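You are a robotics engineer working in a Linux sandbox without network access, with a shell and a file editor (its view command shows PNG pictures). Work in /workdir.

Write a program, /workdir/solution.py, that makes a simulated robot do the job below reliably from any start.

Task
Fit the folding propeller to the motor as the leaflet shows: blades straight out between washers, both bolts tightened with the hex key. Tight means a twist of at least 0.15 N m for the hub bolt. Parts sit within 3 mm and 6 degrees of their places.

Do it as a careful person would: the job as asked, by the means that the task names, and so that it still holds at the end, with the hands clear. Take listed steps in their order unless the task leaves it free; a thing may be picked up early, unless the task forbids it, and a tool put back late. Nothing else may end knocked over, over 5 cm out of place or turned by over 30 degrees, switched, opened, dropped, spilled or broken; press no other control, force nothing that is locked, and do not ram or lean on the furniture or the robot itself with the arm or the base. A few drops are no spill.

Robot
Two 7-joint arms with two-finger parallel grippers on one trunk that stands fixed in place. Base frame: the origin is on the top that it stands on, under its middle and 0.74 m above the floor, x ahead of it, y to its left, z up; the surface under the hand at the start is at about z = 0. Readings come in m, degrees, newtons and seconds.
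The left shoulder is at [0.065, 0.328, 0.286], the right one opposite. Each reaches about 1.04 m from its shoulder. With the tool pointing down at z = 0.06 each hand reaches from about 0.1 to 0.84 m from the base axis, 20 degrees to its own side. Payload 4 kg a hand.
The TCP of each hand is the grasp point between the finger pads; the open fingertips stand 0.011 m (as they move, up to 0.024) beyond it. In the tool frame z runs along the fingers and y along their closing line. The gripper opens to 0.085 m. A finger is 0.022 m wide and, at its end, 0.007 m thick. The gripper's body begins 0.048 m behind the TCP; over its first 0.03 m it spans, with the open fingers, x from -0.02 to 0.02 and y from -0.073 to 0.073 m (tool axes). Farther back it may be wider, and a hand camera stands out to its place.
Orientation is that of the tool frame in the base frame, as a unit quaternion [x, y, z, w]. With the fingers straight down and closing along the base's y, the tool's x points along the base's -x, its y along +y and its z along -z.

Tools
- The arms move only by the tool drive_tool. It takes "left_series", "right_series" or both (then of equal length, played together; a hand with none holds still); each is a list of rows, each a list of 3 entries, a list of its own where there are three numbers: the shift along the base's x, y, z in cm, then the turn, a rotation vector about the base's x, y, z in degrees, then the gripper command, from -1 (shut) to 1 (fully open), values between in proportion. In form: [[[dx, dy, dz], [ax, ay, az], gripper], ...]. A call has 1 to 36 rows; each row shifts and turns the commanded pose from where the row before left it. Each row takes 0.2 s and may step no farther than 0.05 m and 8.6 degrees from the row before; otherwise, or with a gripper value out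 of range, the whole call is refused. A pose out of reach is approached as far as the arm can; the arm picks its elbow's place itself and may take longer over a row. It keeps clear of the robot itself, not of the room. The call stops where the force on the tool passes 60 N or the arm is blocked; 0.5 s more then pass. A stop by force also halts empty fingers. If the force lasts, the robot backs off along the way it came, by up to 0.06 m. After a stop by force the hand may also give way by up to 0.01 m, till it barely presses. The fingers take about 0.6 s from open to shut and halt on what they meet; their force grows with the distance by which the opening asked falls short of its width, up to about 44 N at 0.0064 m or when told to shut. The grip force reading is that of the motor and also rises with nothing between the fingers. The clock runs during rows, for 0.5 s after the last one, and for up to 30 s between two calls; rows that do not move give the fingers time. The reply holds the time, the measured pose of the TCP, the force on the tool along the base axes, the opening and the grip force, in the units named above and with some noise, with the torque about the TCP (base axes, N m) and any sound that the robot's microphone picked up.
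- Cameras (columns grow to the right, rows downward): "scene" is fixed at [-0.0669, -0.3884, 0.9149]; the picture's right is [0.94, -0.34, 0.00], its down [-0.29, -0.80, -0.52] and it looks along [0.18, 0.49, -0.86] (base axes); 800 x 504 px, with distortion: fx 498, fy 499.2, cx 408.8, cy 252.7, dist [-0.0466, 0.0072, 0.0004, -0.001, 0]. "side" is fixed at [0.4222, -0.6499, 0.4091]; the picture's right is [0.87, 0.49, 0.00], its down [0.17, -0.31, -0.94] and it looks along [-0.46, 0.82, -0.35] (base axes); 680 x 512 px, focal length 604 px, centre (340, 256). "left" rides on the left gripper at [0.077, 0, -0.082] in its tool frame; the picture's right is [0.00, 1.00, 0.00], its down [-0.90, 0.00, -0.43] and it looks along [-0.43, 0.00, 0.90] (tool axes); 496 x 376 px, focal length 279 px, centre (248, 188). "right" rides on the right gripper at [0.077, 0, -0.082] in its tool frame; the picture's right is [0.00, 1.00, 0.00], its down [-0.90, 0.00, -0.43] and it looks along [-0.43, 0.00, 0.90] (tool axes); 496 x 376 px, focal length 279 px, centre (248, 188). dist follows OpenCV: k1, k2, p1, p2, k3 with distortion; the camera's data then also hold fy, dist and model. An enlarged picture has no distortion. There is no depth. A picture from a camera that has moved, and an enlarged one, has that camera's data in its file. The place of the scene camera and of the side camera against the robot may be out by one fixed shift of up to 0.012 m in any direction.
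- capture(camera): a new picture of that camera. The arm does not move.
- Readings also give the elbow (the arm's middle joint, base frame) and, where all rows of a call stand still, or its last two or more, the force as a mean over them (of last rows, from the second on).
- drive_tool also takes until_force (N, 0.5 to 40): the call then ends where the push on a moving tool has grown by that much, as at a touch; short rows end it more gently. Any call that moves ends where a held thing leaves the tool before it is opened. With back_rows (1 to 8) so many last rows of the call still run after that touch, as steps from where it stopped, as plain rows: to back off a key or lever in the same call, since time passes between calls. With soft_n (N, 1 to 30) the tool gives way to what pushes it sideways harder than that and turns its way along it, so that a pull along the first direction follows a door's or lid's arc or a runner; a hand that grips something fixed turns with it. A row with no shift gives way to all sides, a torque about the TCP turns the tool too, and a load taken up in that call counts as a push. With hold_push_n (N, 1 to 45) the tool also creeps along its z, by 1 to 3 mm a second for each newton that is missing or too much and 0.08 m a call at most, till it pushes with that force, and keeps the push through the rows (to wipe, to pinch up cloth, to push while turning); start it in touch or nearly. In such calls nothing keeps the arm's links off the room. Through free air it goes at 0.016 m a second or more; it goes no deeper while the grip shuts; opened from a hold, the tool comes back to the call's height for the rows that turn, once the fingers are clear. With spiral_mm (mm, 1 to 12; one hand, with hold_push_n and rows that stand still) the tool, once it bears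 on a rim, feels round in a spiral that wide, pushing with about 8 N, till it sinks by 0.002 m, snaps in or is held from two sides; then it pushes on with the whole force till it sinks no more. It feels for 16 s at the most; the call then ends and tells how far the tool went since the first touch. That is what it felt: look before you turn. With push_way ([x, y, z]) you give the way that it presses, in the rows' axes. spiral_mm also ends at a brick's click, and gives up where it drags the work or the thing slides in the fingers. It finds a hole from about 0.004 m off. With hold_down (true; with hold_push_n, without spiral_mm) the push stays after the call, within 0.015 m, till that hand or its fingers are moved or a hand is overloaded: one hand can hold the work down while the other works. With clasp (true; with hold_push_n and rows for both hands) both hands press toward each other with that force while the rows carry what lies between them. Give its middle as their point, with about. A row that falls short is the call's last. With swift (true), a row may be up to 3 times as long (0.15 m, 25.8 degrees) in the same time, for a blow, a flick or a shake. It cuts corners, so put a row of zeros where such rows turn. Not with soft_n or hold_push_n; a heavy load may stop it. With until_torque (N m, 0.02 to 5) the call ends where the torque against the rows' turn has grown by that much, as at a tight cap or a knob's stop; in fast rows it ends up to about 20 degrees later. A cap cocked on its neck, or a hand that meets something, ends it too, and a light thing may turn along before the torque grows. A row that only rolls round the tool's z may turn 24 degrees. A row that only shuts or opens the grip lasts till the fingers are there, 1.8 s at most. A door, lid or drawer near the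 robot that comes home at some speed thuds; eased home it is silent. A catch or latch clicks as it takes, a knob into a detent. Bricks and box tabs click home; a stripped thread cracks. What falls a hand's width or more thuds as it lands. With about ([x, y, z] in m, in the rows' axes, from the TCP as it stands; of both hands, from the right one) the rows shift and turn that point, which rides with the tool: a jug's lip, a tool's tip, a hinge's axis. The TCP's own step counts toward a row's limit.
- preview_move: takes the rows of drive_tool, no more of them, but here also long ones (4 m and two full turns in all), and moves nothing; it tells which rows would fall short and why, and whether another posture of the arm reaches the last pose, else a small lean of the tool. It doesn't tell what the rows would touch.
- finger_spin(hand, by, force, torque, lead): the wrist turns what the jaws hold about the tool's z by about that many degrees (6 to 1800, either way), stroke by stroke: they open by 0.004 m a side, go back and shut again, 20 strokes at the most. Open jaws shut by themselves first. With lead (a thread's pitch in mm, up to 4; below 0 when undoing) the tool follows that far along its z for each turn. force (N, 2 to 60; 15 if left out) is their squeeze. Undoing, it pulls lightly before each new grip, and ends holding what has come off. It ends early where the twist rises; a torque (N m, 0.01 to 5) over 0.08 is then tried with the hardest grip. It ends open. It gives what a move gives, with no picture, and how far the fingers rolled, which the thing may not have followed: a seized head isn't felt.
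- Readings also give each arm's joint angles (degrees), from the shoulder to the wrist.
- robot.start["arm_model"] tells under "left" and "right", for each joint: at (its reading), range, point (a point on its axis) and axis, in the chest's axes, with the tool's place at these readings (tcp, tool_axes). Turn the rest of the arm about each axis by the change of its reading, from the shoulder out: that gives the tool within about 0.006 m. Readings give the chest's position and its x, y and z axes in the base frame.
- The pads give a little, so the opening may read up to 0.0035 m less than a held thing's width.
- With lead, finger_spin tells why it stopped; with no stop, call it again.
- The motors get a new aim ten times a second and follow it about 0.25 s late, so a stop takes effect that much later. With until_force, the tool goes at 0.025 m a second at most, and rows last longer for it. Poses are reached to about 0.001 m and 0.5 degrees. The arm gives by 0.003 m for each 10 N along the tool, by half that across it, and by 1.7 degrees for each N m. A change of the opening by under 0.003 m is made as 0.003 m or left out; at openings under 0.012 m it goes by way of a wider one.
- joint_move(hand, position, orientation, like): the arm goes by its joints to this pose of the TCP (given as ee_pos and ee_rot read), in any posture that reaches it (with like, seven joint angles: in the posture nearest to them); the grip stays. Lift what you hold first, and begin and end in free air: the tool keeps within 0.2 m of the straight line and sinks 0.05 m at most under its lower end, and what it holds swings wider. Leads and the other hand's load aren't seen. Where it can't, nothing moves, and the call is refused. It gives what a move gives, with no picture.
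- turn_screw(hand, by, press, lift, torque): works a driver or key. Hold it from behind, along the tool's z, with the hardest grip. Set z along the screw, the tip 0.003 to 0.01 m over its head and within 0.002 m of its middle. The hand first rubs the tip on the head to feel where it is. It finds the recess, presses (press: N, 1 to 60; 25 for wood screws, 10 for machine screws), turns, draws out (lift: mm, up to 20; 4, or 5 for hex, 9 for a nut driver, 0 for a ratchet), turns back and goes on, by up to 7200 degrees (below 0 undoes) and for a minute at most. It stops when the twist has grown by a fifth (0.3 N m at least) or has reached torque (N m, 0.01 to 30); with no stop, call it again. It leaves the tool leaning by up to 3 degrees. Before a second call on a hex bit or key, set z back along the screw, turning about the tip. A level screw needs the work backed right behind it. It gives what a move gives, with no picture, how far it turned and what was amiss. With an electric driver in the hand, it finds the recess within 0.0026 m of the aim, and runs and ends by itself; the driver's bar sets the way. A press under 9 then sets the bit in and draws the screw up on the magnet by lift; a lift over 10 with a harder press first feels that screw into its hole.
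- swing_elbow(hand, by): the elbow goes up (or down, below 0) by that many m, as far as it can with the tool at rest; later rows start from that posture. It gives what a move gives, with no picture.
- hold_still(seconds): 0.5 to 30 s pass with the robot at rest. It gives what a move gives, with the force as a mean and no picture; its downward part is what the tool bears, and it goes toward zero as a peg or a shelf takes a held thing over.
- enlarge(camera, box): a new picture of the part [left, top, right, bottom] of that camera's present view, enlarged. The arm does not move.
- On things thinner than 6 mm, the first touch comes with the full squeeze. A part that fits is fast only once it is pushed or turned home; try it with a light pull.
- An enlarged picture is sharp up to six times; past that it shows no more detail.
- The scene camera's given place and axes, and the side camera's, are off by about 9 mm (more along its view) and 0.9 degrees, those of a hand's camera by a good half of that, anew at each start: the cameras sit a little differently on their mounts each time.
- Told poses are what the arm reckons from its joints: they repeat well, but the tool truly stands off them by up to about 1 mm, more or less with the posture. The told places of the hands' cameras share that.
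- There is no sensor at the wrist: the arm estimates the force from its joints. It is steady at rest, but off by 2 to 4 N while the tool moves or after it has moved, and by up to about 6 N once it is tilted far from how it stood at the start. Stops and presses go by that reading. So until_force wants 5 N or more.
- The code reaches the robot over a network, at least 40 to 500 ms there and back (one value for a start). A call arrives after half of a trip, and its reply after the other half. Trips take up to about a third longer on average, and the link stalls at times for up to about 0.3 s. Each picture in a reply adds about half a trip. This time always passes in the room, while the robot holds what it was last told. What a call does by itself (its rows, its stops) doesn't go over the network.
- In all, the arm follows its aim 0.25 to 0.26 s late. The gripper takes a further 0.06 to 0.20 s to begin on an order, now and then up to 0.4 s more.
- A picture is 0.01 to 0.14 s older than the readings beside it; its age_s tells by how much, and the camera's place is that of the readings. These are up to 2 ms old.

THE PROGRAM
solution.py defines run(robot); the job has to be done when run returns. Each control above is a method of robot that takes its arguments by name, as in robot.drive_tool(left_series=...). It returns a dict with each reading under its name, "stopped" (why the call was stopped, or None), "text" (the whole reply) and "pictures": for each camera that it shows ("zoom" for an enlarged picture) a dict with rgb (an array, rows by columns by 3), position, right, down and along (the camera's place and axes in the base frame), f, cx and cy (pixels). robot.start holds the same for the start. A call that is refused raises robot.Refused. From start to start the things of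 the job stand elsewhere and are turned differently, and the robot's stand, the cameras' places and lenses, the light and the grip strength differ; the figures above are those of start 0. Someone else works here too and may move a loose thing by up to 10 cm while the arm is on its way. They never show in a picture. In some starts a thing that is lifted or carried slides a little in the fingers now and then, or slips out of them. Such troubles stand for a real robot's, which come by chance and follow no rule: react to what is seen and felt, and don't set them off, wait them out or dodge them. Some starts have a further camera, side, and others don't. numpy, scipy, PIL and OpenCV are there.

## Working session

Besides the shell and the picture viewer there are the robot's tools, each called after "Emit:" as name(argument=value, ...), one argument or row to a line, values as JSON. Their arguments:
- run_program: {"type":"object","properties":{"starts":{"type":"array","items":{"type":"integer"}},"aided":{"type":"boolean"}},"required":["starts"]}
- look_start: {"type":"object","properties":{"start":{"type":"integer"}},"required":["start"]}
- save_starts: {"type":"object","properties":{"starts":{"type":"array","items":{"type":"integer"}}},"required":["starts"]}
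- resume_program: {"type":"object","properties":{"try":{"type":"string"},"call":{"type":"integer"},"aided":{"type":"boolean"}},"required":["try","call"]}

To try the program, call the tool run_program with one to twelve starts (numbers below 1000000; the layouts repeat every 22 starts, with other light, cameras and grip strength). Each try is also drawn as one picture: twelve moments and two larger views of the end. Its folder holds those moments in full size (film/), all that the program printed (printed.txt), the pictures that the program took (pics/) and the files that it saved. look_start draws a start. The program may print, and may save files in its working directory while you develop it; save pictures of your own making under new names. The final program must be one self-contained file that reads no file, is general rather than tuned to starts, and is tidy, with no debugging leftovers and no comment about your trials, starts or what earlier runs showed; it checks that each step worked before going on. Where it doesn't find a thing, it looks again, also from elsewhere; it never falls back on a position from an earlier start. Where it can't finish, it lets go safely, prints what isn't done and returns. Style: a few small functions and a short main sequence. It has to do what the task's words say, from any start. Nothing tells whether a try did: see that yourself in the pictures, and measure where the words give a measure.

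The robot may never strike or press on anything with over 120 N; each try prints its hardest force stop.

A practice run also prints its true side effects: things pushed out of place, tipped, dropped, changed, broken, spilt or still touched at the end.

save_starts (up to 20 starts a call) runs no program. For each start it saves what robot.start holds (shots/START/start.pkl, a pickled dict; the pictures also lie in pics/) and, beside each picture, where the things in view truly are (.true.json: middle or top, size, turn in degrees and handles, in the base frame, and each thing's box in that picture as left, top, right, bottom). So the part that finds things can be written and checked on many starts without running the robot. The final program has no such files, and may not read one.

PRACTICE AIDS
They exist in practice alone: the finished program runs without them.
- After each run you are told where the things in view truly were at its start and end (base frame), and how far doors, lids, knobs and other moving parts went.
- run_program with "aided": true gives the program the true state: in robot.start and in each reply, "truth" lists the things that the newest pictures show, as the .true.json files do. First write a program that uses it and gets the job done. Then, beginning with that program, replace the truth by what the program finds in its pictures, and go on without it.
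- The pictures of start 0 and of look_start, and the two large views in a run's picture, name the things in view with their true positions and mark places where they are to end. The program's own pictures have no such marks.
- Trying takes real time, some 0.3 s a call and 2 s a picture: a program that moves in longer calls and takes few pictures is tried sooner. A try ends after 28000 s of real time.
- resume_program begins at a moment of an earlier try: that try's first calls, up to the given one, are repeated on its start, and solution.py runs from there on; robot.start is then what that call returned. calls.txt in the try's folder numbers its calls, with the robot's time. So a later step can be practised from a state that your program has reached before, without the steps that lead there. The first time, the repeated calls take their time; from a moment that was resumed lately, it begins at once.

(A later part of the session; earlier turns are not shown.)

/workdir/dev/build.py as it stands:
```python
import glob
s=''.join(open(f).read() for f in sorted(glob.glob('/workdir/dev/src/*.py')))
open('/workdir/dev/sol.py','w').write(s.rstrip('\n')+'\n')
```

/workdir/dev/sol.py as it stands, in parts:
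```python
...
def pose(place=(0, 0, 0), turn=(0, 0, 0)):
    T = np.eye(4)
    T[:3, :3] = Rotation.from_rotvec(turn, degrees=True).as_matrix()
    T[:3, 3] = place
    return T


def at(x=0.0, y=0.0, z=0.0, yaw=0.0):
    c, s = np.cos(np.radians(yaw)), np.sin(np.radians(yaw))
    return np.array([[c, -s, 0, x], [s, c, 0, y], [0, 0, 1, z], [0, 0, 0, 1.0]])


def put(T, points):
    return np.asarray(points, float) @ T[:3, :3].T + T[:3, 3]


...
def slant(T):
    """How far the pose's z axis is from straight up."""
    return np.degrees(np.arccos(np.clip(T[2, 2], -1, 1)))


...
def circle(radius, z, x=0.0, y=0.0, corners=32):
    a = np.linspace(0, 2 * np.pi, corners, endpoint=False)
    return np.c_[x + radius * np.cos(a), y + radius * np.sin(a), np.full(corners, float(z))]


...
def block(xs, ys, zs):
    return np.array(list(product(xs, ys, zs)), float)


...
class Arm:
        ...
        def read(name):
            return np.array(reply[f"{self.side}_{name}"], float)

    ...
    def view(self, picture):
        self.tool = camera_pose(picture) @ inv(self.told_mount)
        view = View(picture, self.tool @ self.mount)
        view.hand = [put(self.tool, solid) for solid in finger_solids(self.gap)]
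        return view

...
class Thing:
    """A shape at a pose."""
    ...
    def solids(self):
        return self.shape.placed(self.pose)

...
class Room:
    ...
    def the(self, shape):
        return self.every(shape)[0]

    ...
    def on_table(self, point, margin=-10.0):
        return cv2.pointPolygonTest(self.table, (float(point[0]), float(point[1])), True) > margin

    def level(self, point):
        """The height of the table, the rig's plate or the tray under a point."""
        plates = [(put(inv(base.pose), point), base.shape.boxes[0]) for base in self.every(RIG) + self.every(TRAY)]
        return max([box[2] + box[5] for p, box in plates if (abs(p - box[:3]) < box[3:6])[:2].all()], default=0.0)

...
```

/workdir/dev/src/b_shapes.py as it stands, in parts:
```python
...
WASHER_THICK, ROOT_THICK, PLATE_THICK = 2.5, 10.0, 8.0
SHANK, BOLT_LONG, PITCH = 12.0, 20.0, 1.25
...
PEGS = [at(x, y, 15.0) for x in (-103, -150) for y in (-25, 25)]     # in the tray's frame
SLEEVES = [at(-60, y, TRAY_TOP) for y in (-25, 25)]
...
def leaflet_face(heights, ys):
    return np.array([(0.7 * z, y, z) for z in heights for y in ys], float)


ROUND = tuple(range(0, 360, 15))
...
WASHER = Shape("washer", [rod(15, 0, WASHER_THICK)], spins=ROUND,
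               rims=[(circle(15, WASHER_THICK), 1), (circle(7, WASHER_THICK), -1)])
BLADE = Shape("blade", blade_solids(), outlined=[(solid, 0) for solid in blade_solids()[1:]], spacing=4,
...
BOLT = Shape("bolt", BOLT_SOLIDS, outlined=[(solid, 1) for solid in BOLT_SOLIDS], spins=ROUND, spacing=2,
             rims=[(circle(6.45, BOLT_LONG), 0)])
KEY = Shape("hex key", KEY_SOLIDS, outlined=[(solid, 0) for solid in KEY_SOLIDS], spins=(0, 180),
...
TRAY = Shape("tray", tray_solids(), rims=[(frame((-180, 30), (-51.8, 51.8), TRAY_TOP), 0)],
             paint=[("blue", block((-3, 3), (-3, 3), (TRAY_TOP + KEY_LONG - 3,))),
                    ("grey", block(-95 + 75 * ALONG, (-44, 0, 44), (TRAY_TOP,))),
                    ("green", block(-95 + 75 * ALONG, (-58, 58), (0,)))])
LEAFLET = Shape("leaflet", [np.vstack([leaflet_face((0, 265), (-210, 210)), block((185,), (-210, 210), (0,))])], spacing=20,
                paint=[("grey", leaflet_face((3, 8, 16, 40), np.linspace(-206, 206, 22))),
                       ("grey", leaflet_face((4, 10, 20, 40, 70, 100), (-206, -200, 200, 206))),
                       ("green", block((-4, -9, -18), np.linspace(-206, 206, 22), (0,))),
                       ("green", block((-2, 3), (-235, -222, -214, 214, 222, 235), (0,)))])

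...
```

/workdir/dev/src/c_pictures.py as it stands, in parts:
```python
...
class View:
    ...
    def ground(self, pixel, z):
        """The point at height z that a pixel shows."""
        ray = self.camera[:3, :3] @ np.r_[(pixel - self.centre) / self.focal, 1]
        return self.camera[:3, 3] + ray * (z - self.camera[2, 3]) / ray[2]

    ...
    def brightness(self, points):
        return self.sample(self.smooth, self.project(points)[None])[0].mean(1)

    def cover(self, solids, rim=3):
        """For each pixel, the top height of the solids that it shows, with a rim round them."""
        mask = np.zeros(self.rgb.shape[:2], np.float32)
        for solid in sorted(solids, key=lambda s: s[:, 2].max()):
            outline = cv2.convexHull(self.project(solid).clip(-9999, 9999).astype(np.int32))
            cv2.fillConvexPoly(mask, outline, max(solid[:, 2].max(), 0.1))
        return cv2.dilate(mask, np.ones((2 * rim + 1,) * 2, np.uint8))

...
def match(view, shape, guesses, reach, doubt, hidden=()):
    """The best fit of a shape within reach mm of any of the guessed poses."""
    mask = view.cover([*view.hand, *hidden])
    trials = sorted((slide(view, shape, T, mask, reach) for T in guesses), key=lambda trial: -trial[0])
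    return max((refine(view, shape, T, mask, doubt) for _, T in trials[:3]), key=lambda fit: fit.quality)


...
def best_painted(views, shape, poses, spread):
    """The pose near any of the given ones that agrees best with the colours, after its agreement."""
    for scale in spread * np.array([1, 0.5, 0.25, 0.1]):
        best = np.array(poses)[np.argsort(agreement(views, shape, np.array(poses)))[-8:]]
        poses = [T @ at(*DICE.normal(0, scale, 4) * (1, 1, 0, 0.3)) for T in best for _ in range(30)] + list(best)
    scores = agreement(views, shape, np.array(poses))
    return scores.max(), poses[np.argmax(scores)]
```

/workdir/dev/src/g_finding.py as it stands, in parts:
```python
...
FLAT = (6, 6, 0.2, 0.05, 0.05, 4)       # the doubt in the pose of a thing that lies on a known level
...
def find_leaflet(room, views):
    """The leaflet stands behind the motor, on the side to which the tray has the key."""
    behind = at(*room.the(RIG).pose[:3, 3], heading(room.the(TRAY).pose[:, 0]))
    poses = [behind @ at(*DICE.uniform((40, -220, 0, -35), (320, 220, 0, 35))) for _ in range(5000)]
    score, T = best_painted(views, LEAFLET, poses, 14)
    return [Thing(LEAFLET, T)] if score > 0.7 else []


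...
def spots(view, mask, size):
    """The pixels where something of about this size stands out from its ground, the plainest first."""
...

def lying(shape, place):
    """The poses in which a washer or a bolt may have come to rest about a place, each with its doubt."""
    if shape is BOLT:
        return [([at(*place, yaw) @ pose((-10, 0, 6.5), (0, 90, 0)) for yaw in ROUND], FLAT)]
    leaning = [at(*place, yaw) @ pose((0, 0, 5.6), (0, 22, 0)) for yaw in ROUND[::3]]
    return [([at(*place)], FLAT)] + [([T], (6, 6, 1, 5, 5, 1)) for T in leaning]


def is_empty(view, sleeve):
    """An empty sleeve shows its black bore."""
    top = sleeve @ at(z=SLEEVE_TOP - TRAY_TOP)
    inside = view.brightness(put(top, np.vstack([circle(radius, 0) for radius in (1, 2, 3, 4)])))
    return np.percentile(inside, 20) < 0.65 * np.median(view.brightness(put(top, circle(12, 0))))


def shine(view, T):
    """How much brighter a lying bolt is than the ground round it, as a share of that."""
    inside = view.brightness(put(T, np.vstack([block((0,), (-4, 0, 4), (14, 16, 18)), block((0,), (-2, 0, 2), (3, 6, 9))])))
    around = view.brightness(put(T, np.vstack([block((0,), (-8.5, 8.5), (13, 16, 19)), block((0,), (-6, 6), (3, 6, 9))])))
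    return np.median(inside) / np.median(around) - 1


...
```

View /tmp/a.png

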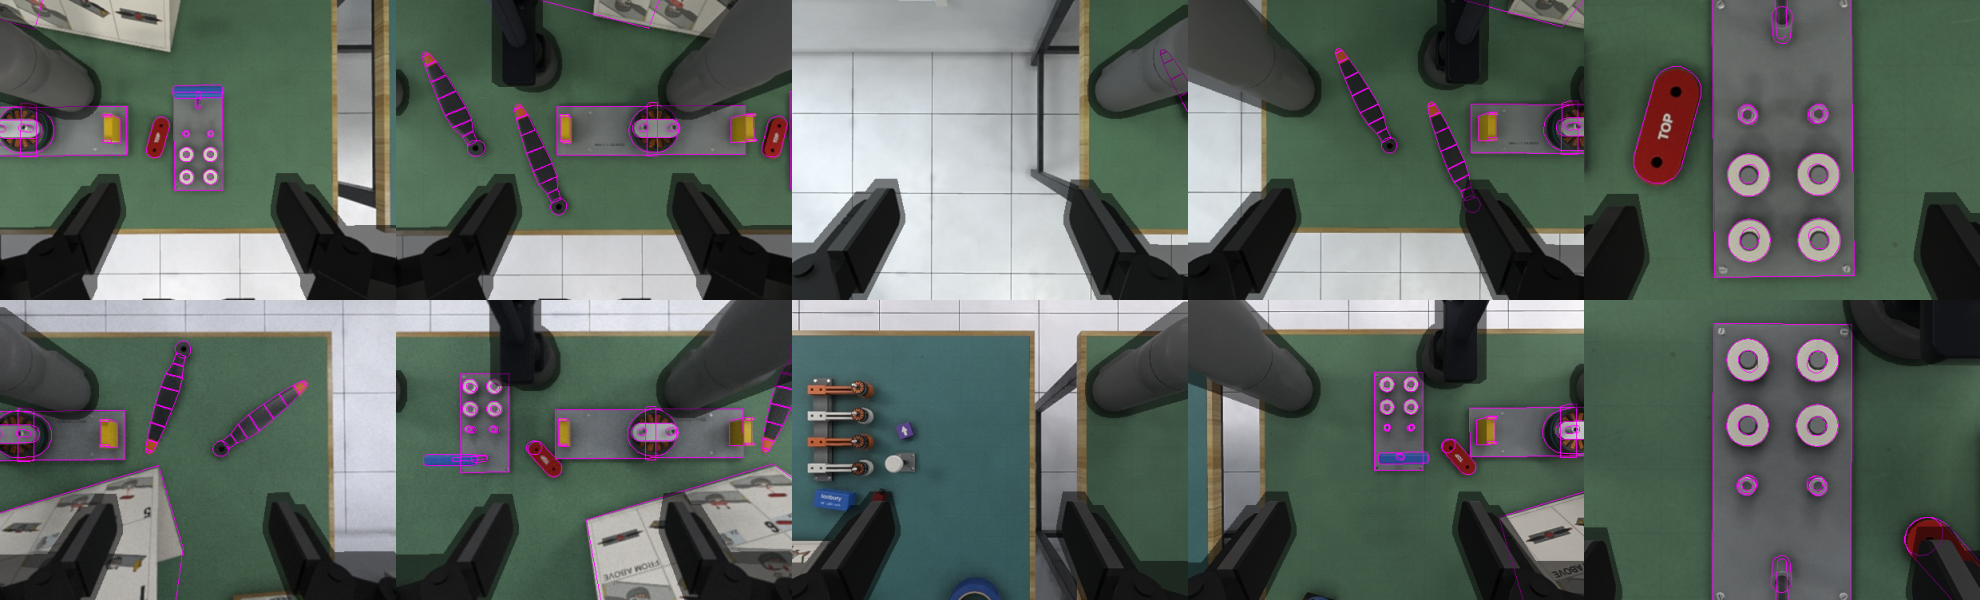

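```bash
cd /workdir/dev; python3 - <<'E'
p='src/b_shapes.py'; s=open(p).read()
s=s.replace('''               rims=[(circle(15, WASHER_THICK), 1), (circle(7, WASHER_THICK), -1)])''','''               rims=[(circle(15, WASHER_THICK), 1), (circle(7, WASHER_THICK), -1)],
               paint=[("light", circle(11, WASHER_THICK)), ("shade", circle(18, 0))])''')
s=s.replace('''             rims=[(circle(6.45, BOLT_LONG), 0)])''','''             rims=[(circle(6.45, BOLT_LONG), 0)],
             paint=[("light", np.vstack([block((0,), (-4, 0, 4), (14, 16, 18)), block((0,), (-2, 0, 2), (3, 6, 9))])),
                    ("shade", np.vstack([block((0,), (-8.5, 8.5), (13, 16, 19)), block((0,), (-6, 6), (3, 6, 9))]))])''')
s=s.replace('''leaflet_face((3, 8, 16, 40), np''','''leaflet_face((3, 10, 25, 50), np''').replace("block((-4, -9, -18), np","block((-4, -12, -30), np")
s=s.replace("(-235, -222, -214, 214, 222, 235)","(-260, -230, -214, 214, 230, 260)").replace("(-206, -200, 200, 206)","(-206, -190, 190, 206)")
open(p,'w').write(s)
p='src/c_pictures.py'; s=open(p).read()
s=s.replace("[-8:]]","[-20:]]").replace("for _ in range(30)] + list(best)","for _ in range(20)] + list(best)")
open(p,'w').write(s)
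p='src/g_finding.py'; s=open(p).read()
s=s.replace("for _ in range(5000)]","for _ in range(20000)]").replace("    return [Thing(LEAFLET, T)] if","    print('leaflet',score)\n    return [Thing(LEAFLET, T)] if")
a=s.index('def lying'); b=s.index('def is_empty'); c=s.index('def shine')
s=s[:a]+s[b:c]+'''def likeness(view, shape, fit):
    """How surely a fit shows a washer or a bolt: both are lighter than the ground round them."""
    light, shade = (np.median(view.brightness(put(fit.pose, marks))) for _, marks in shape.paint)
    return min(fit.quality, 0.35 + 1.5 * (light / shade - 1)) * min(1, fit.seen / 30) + (light / shade - 1) / 4


def lying_fit(view, shape, place, hidden):
    """The best fit among the poses in which a washer or a bolt may have come to rest about a place."""
    if shape is BOLT:
        trials = [(at(*place, yaw) @ pose((-10, 0, 6.5), (0, 90, 0)), (6, 6, 0.2, 0.05, 0.05, 10)) for yaw in ROUND]
    else:
        trials = [(at(*place, yaw) @ pose((0, 0, 5.6), (0, 22, 0)), (6, 6, 1, 5, 5, 1)) for yaw in ROUND[::3]]
        trials = [(at(*place), FLAT)] + trials
    fits = [match(view, shape, [T], 9, doubt, hidden) for T, doubt in trials]
    return max(fits, key=lambda fit: likeness(view, shape, fit) + 0.06 * (slant(fit.pose) < 3))


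def small_things(room, view, shape):
    """The washers or bolts that an enlarged view shows, the clearest first."""
    seated, strays = [], []
    for seat in (room.the(TRAY).pose @ T for T in (PEGS if shape is WASHER else SLEEVES)):
        fit = match(view, shape, [seat], 3, FLAT)
        if fit.quality > 0.7 and fit.seen > 20 and (shape is WASHER or not is_empty(view, seat)):
            seated.append(Thing(shape, fit.pose))
    hidden = [solid for thing in room.things + seated for solid in thing.solids()]
    for pixel in spots(view, view.cover(view.hand + hidden), 30 if shape is WASHER else 18):
        place = view.ground(pixel, 8)
        place[2] = room.level(place)
        if room.on_table(place):
            fit = lying_fit(view, shape, place, hidden)
            strays.append((likeness(view, shape, fit), Thing(shape, fit.pose)))
    print("   strays", shape.name, np.sort([s[0] for s in strays])[::-1][:4])
    return seated + [thing for sure, thing in sorted(strays, key=lambda stray: -stray[0]) if sure > 0.63]
'''
open(p,'w').write(s)
E
python3 build.py; python3 s4.py ../runs/02[45]_* | cut -c1-230 | grep -v "strays washer \[0.[0-4]" | sed 's/wash [0-2]\.[0-9], //g'
```

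```text
leaflet 0.9884448493878866
   strays bolt [0.89 0.55 0.55 0.53]
0 6+6s OK  moto 3.2 -0.0°, tray 1.0 +0.1°, hex  1.0 -0.1°, leaf 4.9 -0.2°, blad 2.2 +0.6°, blad 1.9 +0.3°, clam 0.7 -0.0°, bolt 0.8, bolt 0.8 +3.1°
leaflet 0.9900728665865385
   strays bolt [0.87 0.73 0.6  0.55]
1 6+7s OK  moto 2.2 -0.1°, tray 1.1 -0.2°, hex  1.2 -0.3°, leaflet[-31. 330.], blad 1.2 +0.3°, blad 0.3 +0.4°, clam 2.0 +0.3°, bolt 1.0 +0.3°, bolt 0.8 +3.8°
leaflet 0.943673107013238
   strays washer [1.11 0.28 0.24 0.19]
   strays bolt [0.85 0.6  0.54 0.54]
2 6+5s OK  moto 2.7 +0.0°, tray 1.6 +0.0°, hex  1.1 -0.6°, leaf 3.0 -0.2°, blad 1.8 +0.3°, blad 1.9 +0.0°, clam 3.0 +0.1°, bolt 0.9, bolt 1.3 -3.3°
leaflet 0.9881771900614754
   strays bolt [0.85 0.58 0.55 0.53]
3 4+5s BAD moto 1.2 -0.0°, tray 0.2 +0.0°, hex  0.7 +0.2°, leaf 2.9 -0.2°, blad 1.4 +0.1°, clam 1.3 +0.3°, bolt 0.4, bolt 8.5 -0.1°
leaflet 0.9758781312003969
   strays bolt [0.54 0.54 0.53 0.51]
4 6+7s OK  moto 2.1 -0.1°, tray 1.1 -0.0°, hex  1.1 -0.0°, leaf 2.0 +0.3°, blad 1.7 +0.1°, blad 0.9 +0.7°, clam 1.2 -0.4°, bolt 0.9, bolt 1.0
leaflet 0.809651513006327
   strays bolt [0.95 0.58 0.56 0.51]
5 6+5s OK  moto 2.2 -0.1°, tray 1.0 +0.0°, hex  0.3 +0.2°, leaf 3.7 +0.2°, blad 2.0 +0.3°, blad 1.0 +0.3°, clam 3.1 -0.4°, bolt 0.7, bolt 2.7 +89.7°
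leaflet 0.9839805899552851
   strays bolt [0.55 0.55 0.54 0.52]
6 6+5s OK  moto 3.0 -0.1°, tray 0.5 +0.1°, hex  1.5 -0.2°, leaf 2.4 -1.3°, blad 1.5 -0.2°, blad 1.4 -0.1°, clam 0.9 -0.2°, bolt 0.4, bolt 0.4
leaflet 0.9833149157072368
   strays bolt [0.91 0.57 0.52 0.52]
7 4+5s OK  moto 3.7 +0.0°, tray 0.4 -0.0°, hex  0.8 -0.5°, leaflet[ -74. -371.], blad 1.0 -0.3°, blad 0.4 -0.9°, clam 0.8 -0.8°, bolt 0.4, bolt 0.8 +0.5°
leaflet 0.9746738009982638
   strays bolt [0.83 0.54 0.53 0.52]
8 6+7s BAD moto 1.0 -0.1°, tray 0.7 -0.1°, hex  0.5 -0.1°, leaflet[ -48. -271.], blad 1.5 +0.3°, clam 4.0 +0.8°, bolt 0.2, bolt 0.4 +3.2°
leaflet 0.965157307247151
   strays bolt [0.53 0.53 0.51 0.5 ]
9 6+5s OK  moto 1.3 +0.0°, tray 1.3 +0.1°, hex  0.8 +0.1°, leaflet[ -17. -286.], blad 1.8 -0.1°, blad 1.8 +0.0°, clam 1.4 +1.3°, bolt 0.8, bolt 0.7
leaflet 0.9820997155230978
   strays bolt [0.63 0.52 0.51 0.48]
11 5+5s OK  moto 4.0 +0.0°, tray 3.0 -0.0°, hex  2.2 +0.1°, leaf 3.2 -0.1°, blad 1.4 +0.3°, blad 0.6 -0.1°, clam 2.8 +0.4°, bolt 2.3, bolt 2.4 -2.8°
leaflet 0.9721872249119718
   strays bolt [0.81 0.62 0.54 0.54]
12 5+7s OK  moto 2.3 +0.1°, tray 1.8 +0.0°, hex  3.3 -0.1°, leaflet[ -62. -280.], blad 0.4 -0.1°, blad 1.4 +0.1°, clam 2.3 +0.6°, bolt 1.4, bolt 1.8 -0.4°
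leaflet 0.9749990609975961
   strays bolt [0.89 0.78 0.5  0.48]
13 6+7s OK  moto 2.1 -0.2°, tray 1.1 -0.2°, hex  1.8 -0.4°, leaflet[ -56. -358.], blad 0.9 -1.0°, blad 1.6 -0.6°, clam 1.3 +0.4°, bolt 1.4 -1.4°, bolt 1.5 -1.0°
leaflet 0.9109579335709064
   strays bolt [0.52 0.51 0.5  0.47]
15 6+5s OK  moto 1.7 -0.0°, tray 0.7 -0.0°, hex  0.9 -0.2°, leaf 3.5 +0.2°, blad 1.4 +0.5°, blad 1.4 +0.5°, clam 1.6 +0.7°, bolt 0.2, bolt 0.3
leaflet 0.9887372481921488
   strays washer [1.14 1.14 1.13 1.11]
   strays bolt [0.62 0.61 0.55 0.51]
16 5+7s BAD moto 0.6 -0.1°, tray 8.5 -0.1°, hex  1.3 +0.2°, leaf 1.2 -0.4°, blad 1.1 +0.4°, blad 0.8 +0.6°, clam 1.5 +0.4°, wash 3.2, wash 3.2, wash 3.1, wash 3.1
leaflet 0.9783693947845988
   strays bolt [0.58 0.55 0.54 0.54]
17 6+5s OK  moto 2.1 -0.1°, tray 0.5 -0.0°, hex  1.2 -0.0°, leaf 2.6 -0.2°, blad 2.0 -0.0°, blad 2.3 +0.5°, clam 1.5 -0.2°, bolt 0.3, bolt 0.2
leaflet 0.9836726408603628
   strays bolt [0.54 0.53 0.48 0.44]
18 5+6s OK  moto 2.5 +0.1°, tray 0.2 +0.1°, hex  0.5 +0.2°, leaflet[-55. 368.], blad 1.0 +0.4°, blad 0.9 +0.3°, clam 0.2 -0.2°, bolt 0.4, bolt 0.2
leaflet 0.9861406598772322
   strays bolt [0.56 0.55 0.55 0.53]
19 6+7s OK  moto 2.9 -0.1°, tray 0.7 -0.0°, hex  0.6 -0.0°, leaflet[-31. 320.], blad 1.3 +0.1°, blad 3.5 -0.6°, clam 2.1 -0.6°, bolt 0.6, bolt 0.5
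```

```bash
cd /workdir/runs; cat 016_start9/solution.py; cat 016_start9/printed.txt | head -30; echo; cat 015_start9/printed.txt | head -40; cat 021_start9/solution.py; head -40 021_start9/printed.txt; cat 022_start9/solution.py | tail -25;  tail -20 022_start9/printed.txt
```

```text
import sys,os; os.environ['OMP_NUM_THREADS']='1'; sys.path.insert(0,'/workdir/dev')
from fake import *
import dbg; dbg.hook()
import sol,pickle
def true(robot,name): return [(t['centre'],t['yaw'],t['tilt']) for t in robot.last.get('truth',[]) if name in t['name']]
def run(robot):
    room,ex=dbg.load(robot,'/workdir/runs/015_start9/state_6.pkl'); done=ex['done']
    rig=room.the(RIG); arm=room.arms[0]; robot=arm.robot
    p0=arm.tool.copy(); cmd=np.zeros(6)
    for s in [(0,0,0)]*3+[(1,0,0)]*3+[(0,0,0),(0,.3,0),(0,.3,0),(0,.3,0),(0,0,5),(0,0,0),(-10,0,0),(0,0,0)]:
        arm.drive([np.r_[s,0,0,0]]); cmd[:3]+=s; print(s,step_between(p0,arm.tool)-cmd)
    for _ in range(2): arm.call('hold_still',seconds=1); print('hold',step_between(p0,arm.tool)-cmd)
    plate=room.the(PLATE); plate.pose[2,3]=67
    for x in (POST,-POST):
        thing=[t for t in room.every(BOLT) if t not in done][0]; done.append(thing)
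        goal=plate.pose@at(x,0,2)
        a,b=plan_move(room,thing,goal); arm=a.arm; print(describe(a),describe(b),b.pose[:3,3])
        pick(room,thing,a); travel(room,arm,b.posture)
        g=inv(plate.pose)@b.pose
        arm.move(at(z=14)@b.pose@inv(arm.in_hand))
        thing.pose=arm.tool@arm.in_hand
        view=arm.zoom(put(plate.pose,(x/2,0,8)),40)
        held=sol.match(view,BOLT,[thing.pose],4,(2,2,.5,2,2,.01)); print('held',held.quality,step_between(thing.pose,held.pose))
        if held.quality>.5: arm.in_hand=inv(arm.tool)@held.pose
        pl=sol.match(view,PLATE,[plate.pose],4,(3,3,.05,.01,.01,1),BOLT.placed(held.pose)); print('plate',pl.quality,step_between(plate.pose,pl.pose))
        plate.pose=pl.pose; tool=plate.pose@g@inv(arm.in_hand)
        arm.move(at(z=8)@tool)
        print(bool(arm.move(at(z=-6)@tool,stride=1.5,until_force=5)),'tip z',(arm.tool@arm.in_hand)[2,3],arm.force,'resid',step_between(arm.tool,tool))
        dbg.save(room,'bolt_in%d'%(x>0),done=done)
        let_go(arm)
        fit=sol.match(arm.zoom(*focus(thing)),BOLT,[thing.pose],3,(3,3,1,3,3,.01))
        print('seen',fit.quality,step_between(plate.pose@g,fit.pose),true(robot,'bolt'))
        dbg.save(room,'bolt%d'%(x>0),done=done)
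(0, 0, 0) [-0.51  0.18 -0.78  0.04 -0.    0.01]
(0, 0, 0) [-0.51  0.18 -0.78  0.04 -0.    0.01]
(0, 0, 0) [-0.51  0.18 -0.78  0.04 -0.    0.01]
(1, 0, 0) [-0.81 -0.72 -0.68  0.04 -0.    0.01]
(1, 0, 0) [-0.21 -0.42 -0.78  0.04 -0.    0.01]
(1, 0, 0) [-0.61  0.58 -1.28  0.04 -0.    0.01]
(0, 0, 0) [-0.41  0.08 -0.88  0.04 -0.    0.01]
(0, 0.3, 0) [-0.41 -0.22 -0.68  0.04 -0.    0.01]
(0, 0.3, 0) [-0.41 -0.52 -0.78  0.04 -0.    0.01]
(0, 0.3, 0) [-0.61  0.28 -0.88  0.04 -0.    0.01]
(0, 0, 5) [-0.21 -0.42 -0.58 -0.04  0.07 -0.01]
(0, 0, 0) [-0.31 -0.22 -0.78  0.12  0.08 -0.01]
(-10, 0, 0) [-0.11  0.38 -1.18  0.12  0.08 -0.01]
(0, 0, 0) [-0.01  0.08 -1.08  0.12  0.08 -0.01]
hold [-0.11  0.18 -1.08  0.12  0.08 -0.01]
hold [-0.11  0.18 -1.08  0.12  0.08 -0.01]
l m-0.9 t25 yaw-60 l m-0.3 t25 yaw135 [ 195.75 -172.35   69.  ]
picked bolt gap 11.2 err [-0.26 -0.15 -0.68  0.35  0.2   0.38]
held 1.0 [ 1.03 -0.59  1.02 -0.33 -1.45  0.  ]
plate 0.6551724137931034 [ 0.55 -0.39  0.01 -0.    0.    0.37]
True tip z 68.8324130732862 [-1.   0.2 -0.2] resid [ 0.65  0.38  0.16 -0.13 -0.11 -0.04]
checkpoint bolt_in1 call 217
seen 0.9833333333333333 [ 0.22 -0.15  1.17  0.02 -0.47  0.04] [([0.195, -0.173, 0.078], -75.0, 0), ([0.205, 0.175, 0.015], 90.0, 0)]
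checkpoint bolt1 call 220
l m-1.1 t25 yaw-45 l m-0.3 t25 yaw105 [ 196.56 -226.74   69.01]
picked bolt gap 11.6 err [-0.67 -0.18 -0.36  0.49  0.04 -0.03]
held 0.9545454545454546 [ 0.69  0.3   0.76  2.44 -0.02  0.  ]
plate 0.9041095890410958 [-0.18 -0.08 -0.    0.    0.    0.17]
True tip z 69.33767391720043 [-0.6  1.1  0.5] resid [ 0.81  0.48 -0.34 -0.04 -0.07 -0.09]
checkpoint bolt_in0 call 235

r m-1.2 t25 yaw11 r m-2.4 t25 yaw-122 [237.19 383.37   0.  ]
picked blade gap 31.9 err [-0.12 -0.34  0.07 -0.02 -0.06 -0.01]
l m-3.4 t25 yaw58 l m-0.0 t25 yaw90 [ 196.11 -172.76   54.83]
picked blade gap 31.9 err [-0.51  0.66  0.17 -0.08 -0.   -0.42]
aside 0 0
line up blade held [ 0.67  0.04 -0.19 -0.11  0.64  2.51] 0.76 hub [-0.16  0.01  0.01  0.   -0.    0.01] 0.96 121 gap 31.9
  resid [ 1.12 -0.05 -0.46 -0.07  0.    0.28]
  resid [-0.18  0.65  1.44 -0.07 -0.14 -0.36]
False part z 54.31685099645085 [-2.8  1.4  3.2] resid [ 0.22 -0.65  0.54  0.18 -0.1   0.22]
seen 0.6310160427807486 [-0.24 -0.11  2.64 -0.15 -0.06 -1.01]
checkpoint 2 call 101
r m-1.1 t25 yaw-12 r m-3.1 t25 yaw90 [ 196.02 -226.75   54.84]
picked blade gap 31.9 err [-0.59  0.43 -0.63  0.2  -0.1   0.18]
aside 0 0
line up blade held [ 0.31  0.09 -0.22 -1.6   0.41 -1.28] 0.8 hub [-1.01  0.07  0.01  0.    0.    0.  ] 0.98 87 gap 31.9
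  resid [ 0.47  0.37 -0.09 -0.12  0.26 -0.08]
  resid [-0.13 -0.73  0.01  0.22 -0.23 -0.06]
True part z 60.551610635649496 [ 0.1  1.2 -0.6] resid [-0.23 -0.23 -5.69  0.22 -0.07 -0.1 ]
seen 0.7526315789473684 [-0.42  1.89 -3.82 -0.09  0.22  0.77]
checkpoint 3 call 126
r m-0.0 t25 yaw-75 r m-1.1 t25 yaw30 [ 194.92 -172.69   66.85]
picked washer gap 27.900000000000002 err [-0.23 -0.16  0.41  0.14 -0.06  0.34]
aside 0 0
line up washer held [ 1.81  1.42 -0.23  0.86  2.12 -0.05] 0.72 hub [ 0.06  0.28  0.   -0.    0.    0.1 ] 0.95 92 gap 27.900000000000002
  resid [ 0.06 -0.52  0.24 -0.   -0.08 -0.08]
  resid [ 0.66  0.48  0.44  0.05 -0.18  0.03]
False part z 67.51462225233321 [0.3 0.6 3.3] resid [-0.94  0.48 -3.66  0.03 -0.1  -0.  ]
seen 0.8191489361702128 [-0.5  -0.62  2.36  0.44 -1.41 -0.  ]
checkpoint 4 call 144
r m-0.0 t25 yaw-120 r m-2.4 t25 yaw30 [ 195.12 -226.41   66.85]
picked washer gap 27.900000000000002 err [ 0.05  0.22 -0.41  0.29  0.33  0.4 ]
aside 25 0
line up washer held [ 0.01 -0.   -0.04 -0.24  1.31 -0.04] 0.71 hub [-0.15 -0.09 -0.01 -0.    0.    0.01] 0.75 126 gap 27.900000000000002
  resid [-0.3   0.55  0.22 -0.42 -0.24 -0.04]
  resid [ 0.3  -0.05 -0.28  0.21  0.19  0.06]
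False part z 66.52241295577147 [ 1.2  0.7 -3.1] resid [-0.2   0.65 -2.68 -0.18 -0.15  0.05]
seen 0.824468085106383 [-0.31 -0.23  1.12  0.18 -0.28 -0.  ]
checkpoint 5 call 162
l m-1.2 t25 yaw-25 l m-0.0 t25 yaw90 [ 194.88 -199.5    66.34]
picked clamp plate gap 34.0 err [-0.12 -0.17 -0.33  0.22 -0.1  -0.13]
import sys,os; os.environ['OMP_NUM_THREADS']='1'; sys.path.insert(0,'/workdir/dev')
from fake import *
import dbg; dbg.hook()
import sol,pickle,time
def true(robot,name): return [(t['centre'],t['yaw'],t['tilt']) for t in robot.last.get('truth',[]) if name in t['name']]
def run(robot):
    room,ex=dbg.load(robot,'/workdir/runs/019_start9/state_key.pkl'); K0=ex['K0']
    arm=room.arms[0]; robot=arm.robot; key=room.the(KEY); plate=room.the(PLATE)
    sw=widest_sweep(Space(room,arm,without=key),K0,Grasp(arm.in_hand,18,0)); print(sw.angle,sw.merit,heading((inv(K0)@sw.pose)[:,0]))
    arm.move(at(z=30)@arm.aim); travel(room,arm,sw.posture)
    axis=sw.pose.copy(); axis[2,3]=0; A=sw.angle
    mid=axis.copy(); mid[:2,3]=plate.pose[:2,3]
    arm.move(mid@at(z=100)@inv(arm.in_hand));arm.move(mid@at(z=80)@inv(arm.in_hand)); z0=feel_down(arm,9); print('plate top',z0)
    arm.move(mid@at(z=95)@inv(arm.in_hand))
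    top=z0+13; peck=0
    for k in range(24):
        aim=axis@at(*PECKS[peck])
        arm.move(aim@at(z=top+2)@inv(arm.in_hand)); r0=(inv(aim)@held_pose(arm))[:2,3]
        z=feel_down(arm,8.5); r1=(inv(axis)@held_pose(arm))[:2,3]; m0=arm.moment[2]
        s='peck %d resid %s d %.1f at %s'%(peck,r0,top-z,r1)
        if top-z<0.6: peck+=1; print(s); continue
        inside=top-z>3
        st=arm.drive(turn_rows(arm,aim,(-A-PLAY,z+.3 if inside else z-2.2)),until_torque=TWIST); yaw=heading((inv(axis)@held_pose(arm))[:,0]); yaw-=360*(yaw>20)
        s+=' yaw %.0f M %.2f->%.2f %s'%(yaw,m0,arm.moment[2],'STOP' if st else '')
        if st: print(s); break
        if not inside: z=feel_down(arm,4); s+=' then d %.1f'%(top-z); inside=top-z>3
        if inside: top=z+SOCKET-A/360*PITCH; axis=axis@at(*(r1/2)); peck=0
        else: peck+=1
        print(s,'top %.1f'%(top-z0))
        arm.drive(turn_rows(arm,axis,(-A,z+.3),(-A,top+3),(0,top+3)))
    dbg.save(room,'tight',axis=axis,z=z,yaw=yaw)
    for d in (0,-3,-3,-3,3,3,3,3,3,3,3):
        yaw+=d; arm.drive(turn_rows(arm,axis,(yaw,z+.3))); m=arm.moment[2]; arm.call('hold_still',seconds=.5)
        print('yaw %.1f got %.1f'%(yaw,heading((inv(axis)@held_pose(arm))[:,0])),m,arm.moment,'gap',arm.gap)
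    print(robot.last['text'][:600])
    arm.zoom(K0[:3,3],25); print(true(robot,'bolt'),true(robot,'key'))
120 -1.5496102103810443 149.99999999999997
plate top 74.44689228527696
peck 0 resid [-0.42  0.21] d 1.1 at [-0.34  0.48] yaw -128 M 0.09->0.13  then d 4.4 top 13.0
peck 0 resid [-0.64 -0.08] d 4.4 at [-0.51  0.14] yaw -128 M 0.07->0.09  top 13.0
peck 0 resid [ 0.84 -0.44] d 4.7 at [0.24 0.25] yaw -128 M 0.18->0.22  top 12.7
peck 0 resid [ 0.46 -0.44] d 4.8 at [-0.15  0.22] yaw -128 M 0.08->0.09  top 12.3
peck 0 resid [ 0.13 -0.81] d 4.8 at [-0.28  0.03] yaw -128 M 0.12->-0.01  top 11.9
peck 0 resid [ 0.09 -0.23] d 4.8 at [-0.13 -0.  ] yaw -128 M -0.02->0.04  top 11.5
peck 0 resid [-0.13 -0.24] d 4.9 at [0.07 0.22] yaw -128 M 0.12->0.14  top 11.0
peck 0 resid [ 0.29 -0.2 ] d 4.5 at [-0.07  0.15] yaw -128 M 0.01->0.19  top 10.9
peck 0 resid [-0.27 -0.8 ] d 5.0 at [ 0.03 -0.52] yaw -128 M 0.13->0.05  top 10.3
peck 0 resid [-0.45 -1.22] d 4.6 at [ 0.07 -0.71] yaw -128 M -0.05->0.10  top 10.1
peck 0 resid [-0.07 -0.42] d 4.6 at [-0.08  0.13] yaw -128 M -0.05->0.04  top 9.9
peck 0 resid [ 0.16 -0.17] d 4.7 at [0.05 0.08] yaw -128 M 0.25->0.11  top 9.6
peck 0 resid [-0.52 -1.68] d 4.8 at [-0.04 -0.51] yaw -128 M 0.17->0.11  top 9.2
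peck 0 resid [-0.22 -0.71] d 4.8 at [ 0.38 -0.08] yaw -127 M 0.12->0.44  top 8.8
peck 0 resid [-0.4  -0.71] d 4.9 at [ 0.35 -0.19] yaw -42 M 0.16->0.05 STOP
checkpoint tight call 318
yaw -41.9 got -41.7 0.01 [-0.03 -0.04  0.  ] gap 18.1
yaw -44.9 got -43.8 0.65 [ 0.14 -0.08  0.65] gap 18.4
yaw -47.9 got -46.9 0.83 [-0.03 -0.29  0.79] gap 18.4
yaw -50.9 got -50.0 0.88 [ 0.11 -0.21  0.79] gap 18.4
yaw -47.9 got -48.0 0.24 [0.25 0.14 0.22] gap 18.4
yaw -44.9 got -45.1 0.18 [0.05 0.09 0.18] gap 18.1
yaw -41.9 got -42.2 0.04 [-0.03 -0.03  0.03] gap 18.1
yaw -38.9 got -39.0 0.15 [-0.01  0.13  0.13] gap 18.1
yaw -35.9 got -35.8 0.05 [-0.1  -0.06  0.02] gap 18.1
yaw -32.9 got -33.2 0.13 [0.04 0.17 0.13] gap 18.1
yaw -29.9 got -30.0 0.12 [ 0.18 -0.07  0.09] gap 18.1
time: 754.3
left_ee_pos: [0.1923, -0.1742, 0.2081]
left_ee_rot: [0.941, 0.261, 0.21, -0.057]
left_ft_force: [-0.8, -1.0, -0.7]
left_mean force: [-0.78, -0.97, -0.66]
left_moment: [0.18, -0.07, 0.09]
left_finger_gap: 0.0181
left_grasp_force: 24.5
left_joint angles: [89.2, 41.4, 2.5, 69.7, 20.6, 81.8, -123.3]
left_elbow: [0.069, 0.052, 0.6021]
right_ee_pos: [0.2371, -0.659, 0.5368]
import sys,os; os.environ['OMP_NUM_THREADS']='1'; sys.path.insert(0,'/workdir/dev')
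from fake import *
import dbg; dbg.hook()
import sol,pickle,time
def true(robot,name): return [(t['centre'],t['yaw'],t['tilt']) for t in robot.last.get('truth',[]) if name in t['name']]
def run(robot):
    room,ex=dbg.load(robot,'/workdir/runs/021_start9/state_tight.pkl'); axis,z,yaw=ex['axis'],ex['z'],ex['yaw']
    arm=room.arms[0]; robot=arm.robot
    for k in range(14):
        yaw-=6; arm.drive(turn_rows(arm,axis,(yaw,z+.3))); keys=[k for k in robot.last if not k.startswith(('left','right','chest'))]
        if k==0: print(keys)
        snd=[l for l in robot.last['text'].split('\n') if not l.startswith(('left','right','chest','time'))]
        s='yaw %.1f got %.1f M %.2f gap %.1f %s'%(yaw,heading((inv(axis)@held_pose(arm))[:,0]),arm.moment[2],arm.gap,snd)
        if k%3==0: arm.zoom(axis[:3,3]+(0,0,80),25); s+=str(true(robot,'bolt')[0][1:])+str(true(robot,'key')[0][1:])
        print(s)
['stopped', 'text', 'time', 'truth', 'pictures']
yaw -47.9 got -46.8 M 0.75 gap 18.4 [](55.0, 0)(15.0, 0)
yaw -53.9 got -52.6 M 0.96 gap 18.4 []
yaw -59.9 got -58.7 M 0.83 gap 19.2 []
yaw -65.9 got -64.6 M 1.04 gap 19.9 [](40.0, 0)(0.0, 0)
yaw -71.9 got -70.0 M 0.89 gap 20.3 []
yaw -77.9 got -78.1 M 0.91 gap 22.0 []
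yaw -83.9 got -84.0 M 1.09 gap 23.2 [](27.0, 0)(-12.0, 1)
yaw -89.9 got -90.0 M 0.99 gap 24.3 []
yaw -95.9 got -96.0 M 1.22 gap 26.0 []
yaw -101.9 got -101.6 M 1.19 gap 26.8 [](15.0, 0)(-24.0, 0)
yaw -107.9 got -107.6 M 1.20 gap 27.6 []
yaw -113.9 got -113.7 M 1.28 gap 29.3 []
yaw -119.9 got -119.3 M 1.43 gap 30.0 [](3.0, 0)(-37.0, 0)
yaw -125.9 got -125.4 M 1.45 gap 31.2 []
```

```bash
cd /workdir; ls dev dev/src runs; wc -l dev/src/*
```

```text
dev:
__pycache__
b1.py
b2.py
b3.py
build.py
c1.py
c2.py
c3.py
c4.py
c5.py
c6.py
c7.py
c8.py
c9.py
cal8.npy
calL.npy
calR.npy
dbg.py
fake.py
fit.py
g1.py
kin.py
lib.py
m1.py
m2.py
motors.pkl
p1.py
p2.py
p3.py
p4.py
r1.py
r2.py
s1.py
s2.py
s3.py
s4.py
s5.py
s6.py
s7.py
sol.py
src
tr.py

dev/src:
a_geometry.py
b_shapes.py
c_pictures.py
d_arms.py
e_room.py
f_planning.py
g_finding.py
h_handling.py
i_key.py

runs:
002_start1
003_start10
004_start2
006_start0
007_start0
008_start0
009_start0
010_start0
011_start0
012_start0
013_start9
014_start9
015_start9
016_start9
017_start9
018_start9
019_start9
020_start9
021_start9
022_start9
023_start0
023_start1
023_start2
023_start3
024_start0
024_start1
024_start2
024_start3
024_start4
024_start5
024_start6
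024_start7
024_start8
024_start9
025_start11
025_start12
025_start13
025_start15
025_start16
025_start17
025_start18
025_start19
026_start0
  137 dev/src/a_geometry.py
  141 dev/src/b_shapes.py
  181 dev/src/c_pictures.py
  189 dev/src/d_arms.py
  118 dev/src/e_room.py
  189 dev/src/f_planning.py
  114 dev/src/g_finding.py
   66 dev/src/h_handling.py
   63 dev/src/i_key.py
 1198 total
```

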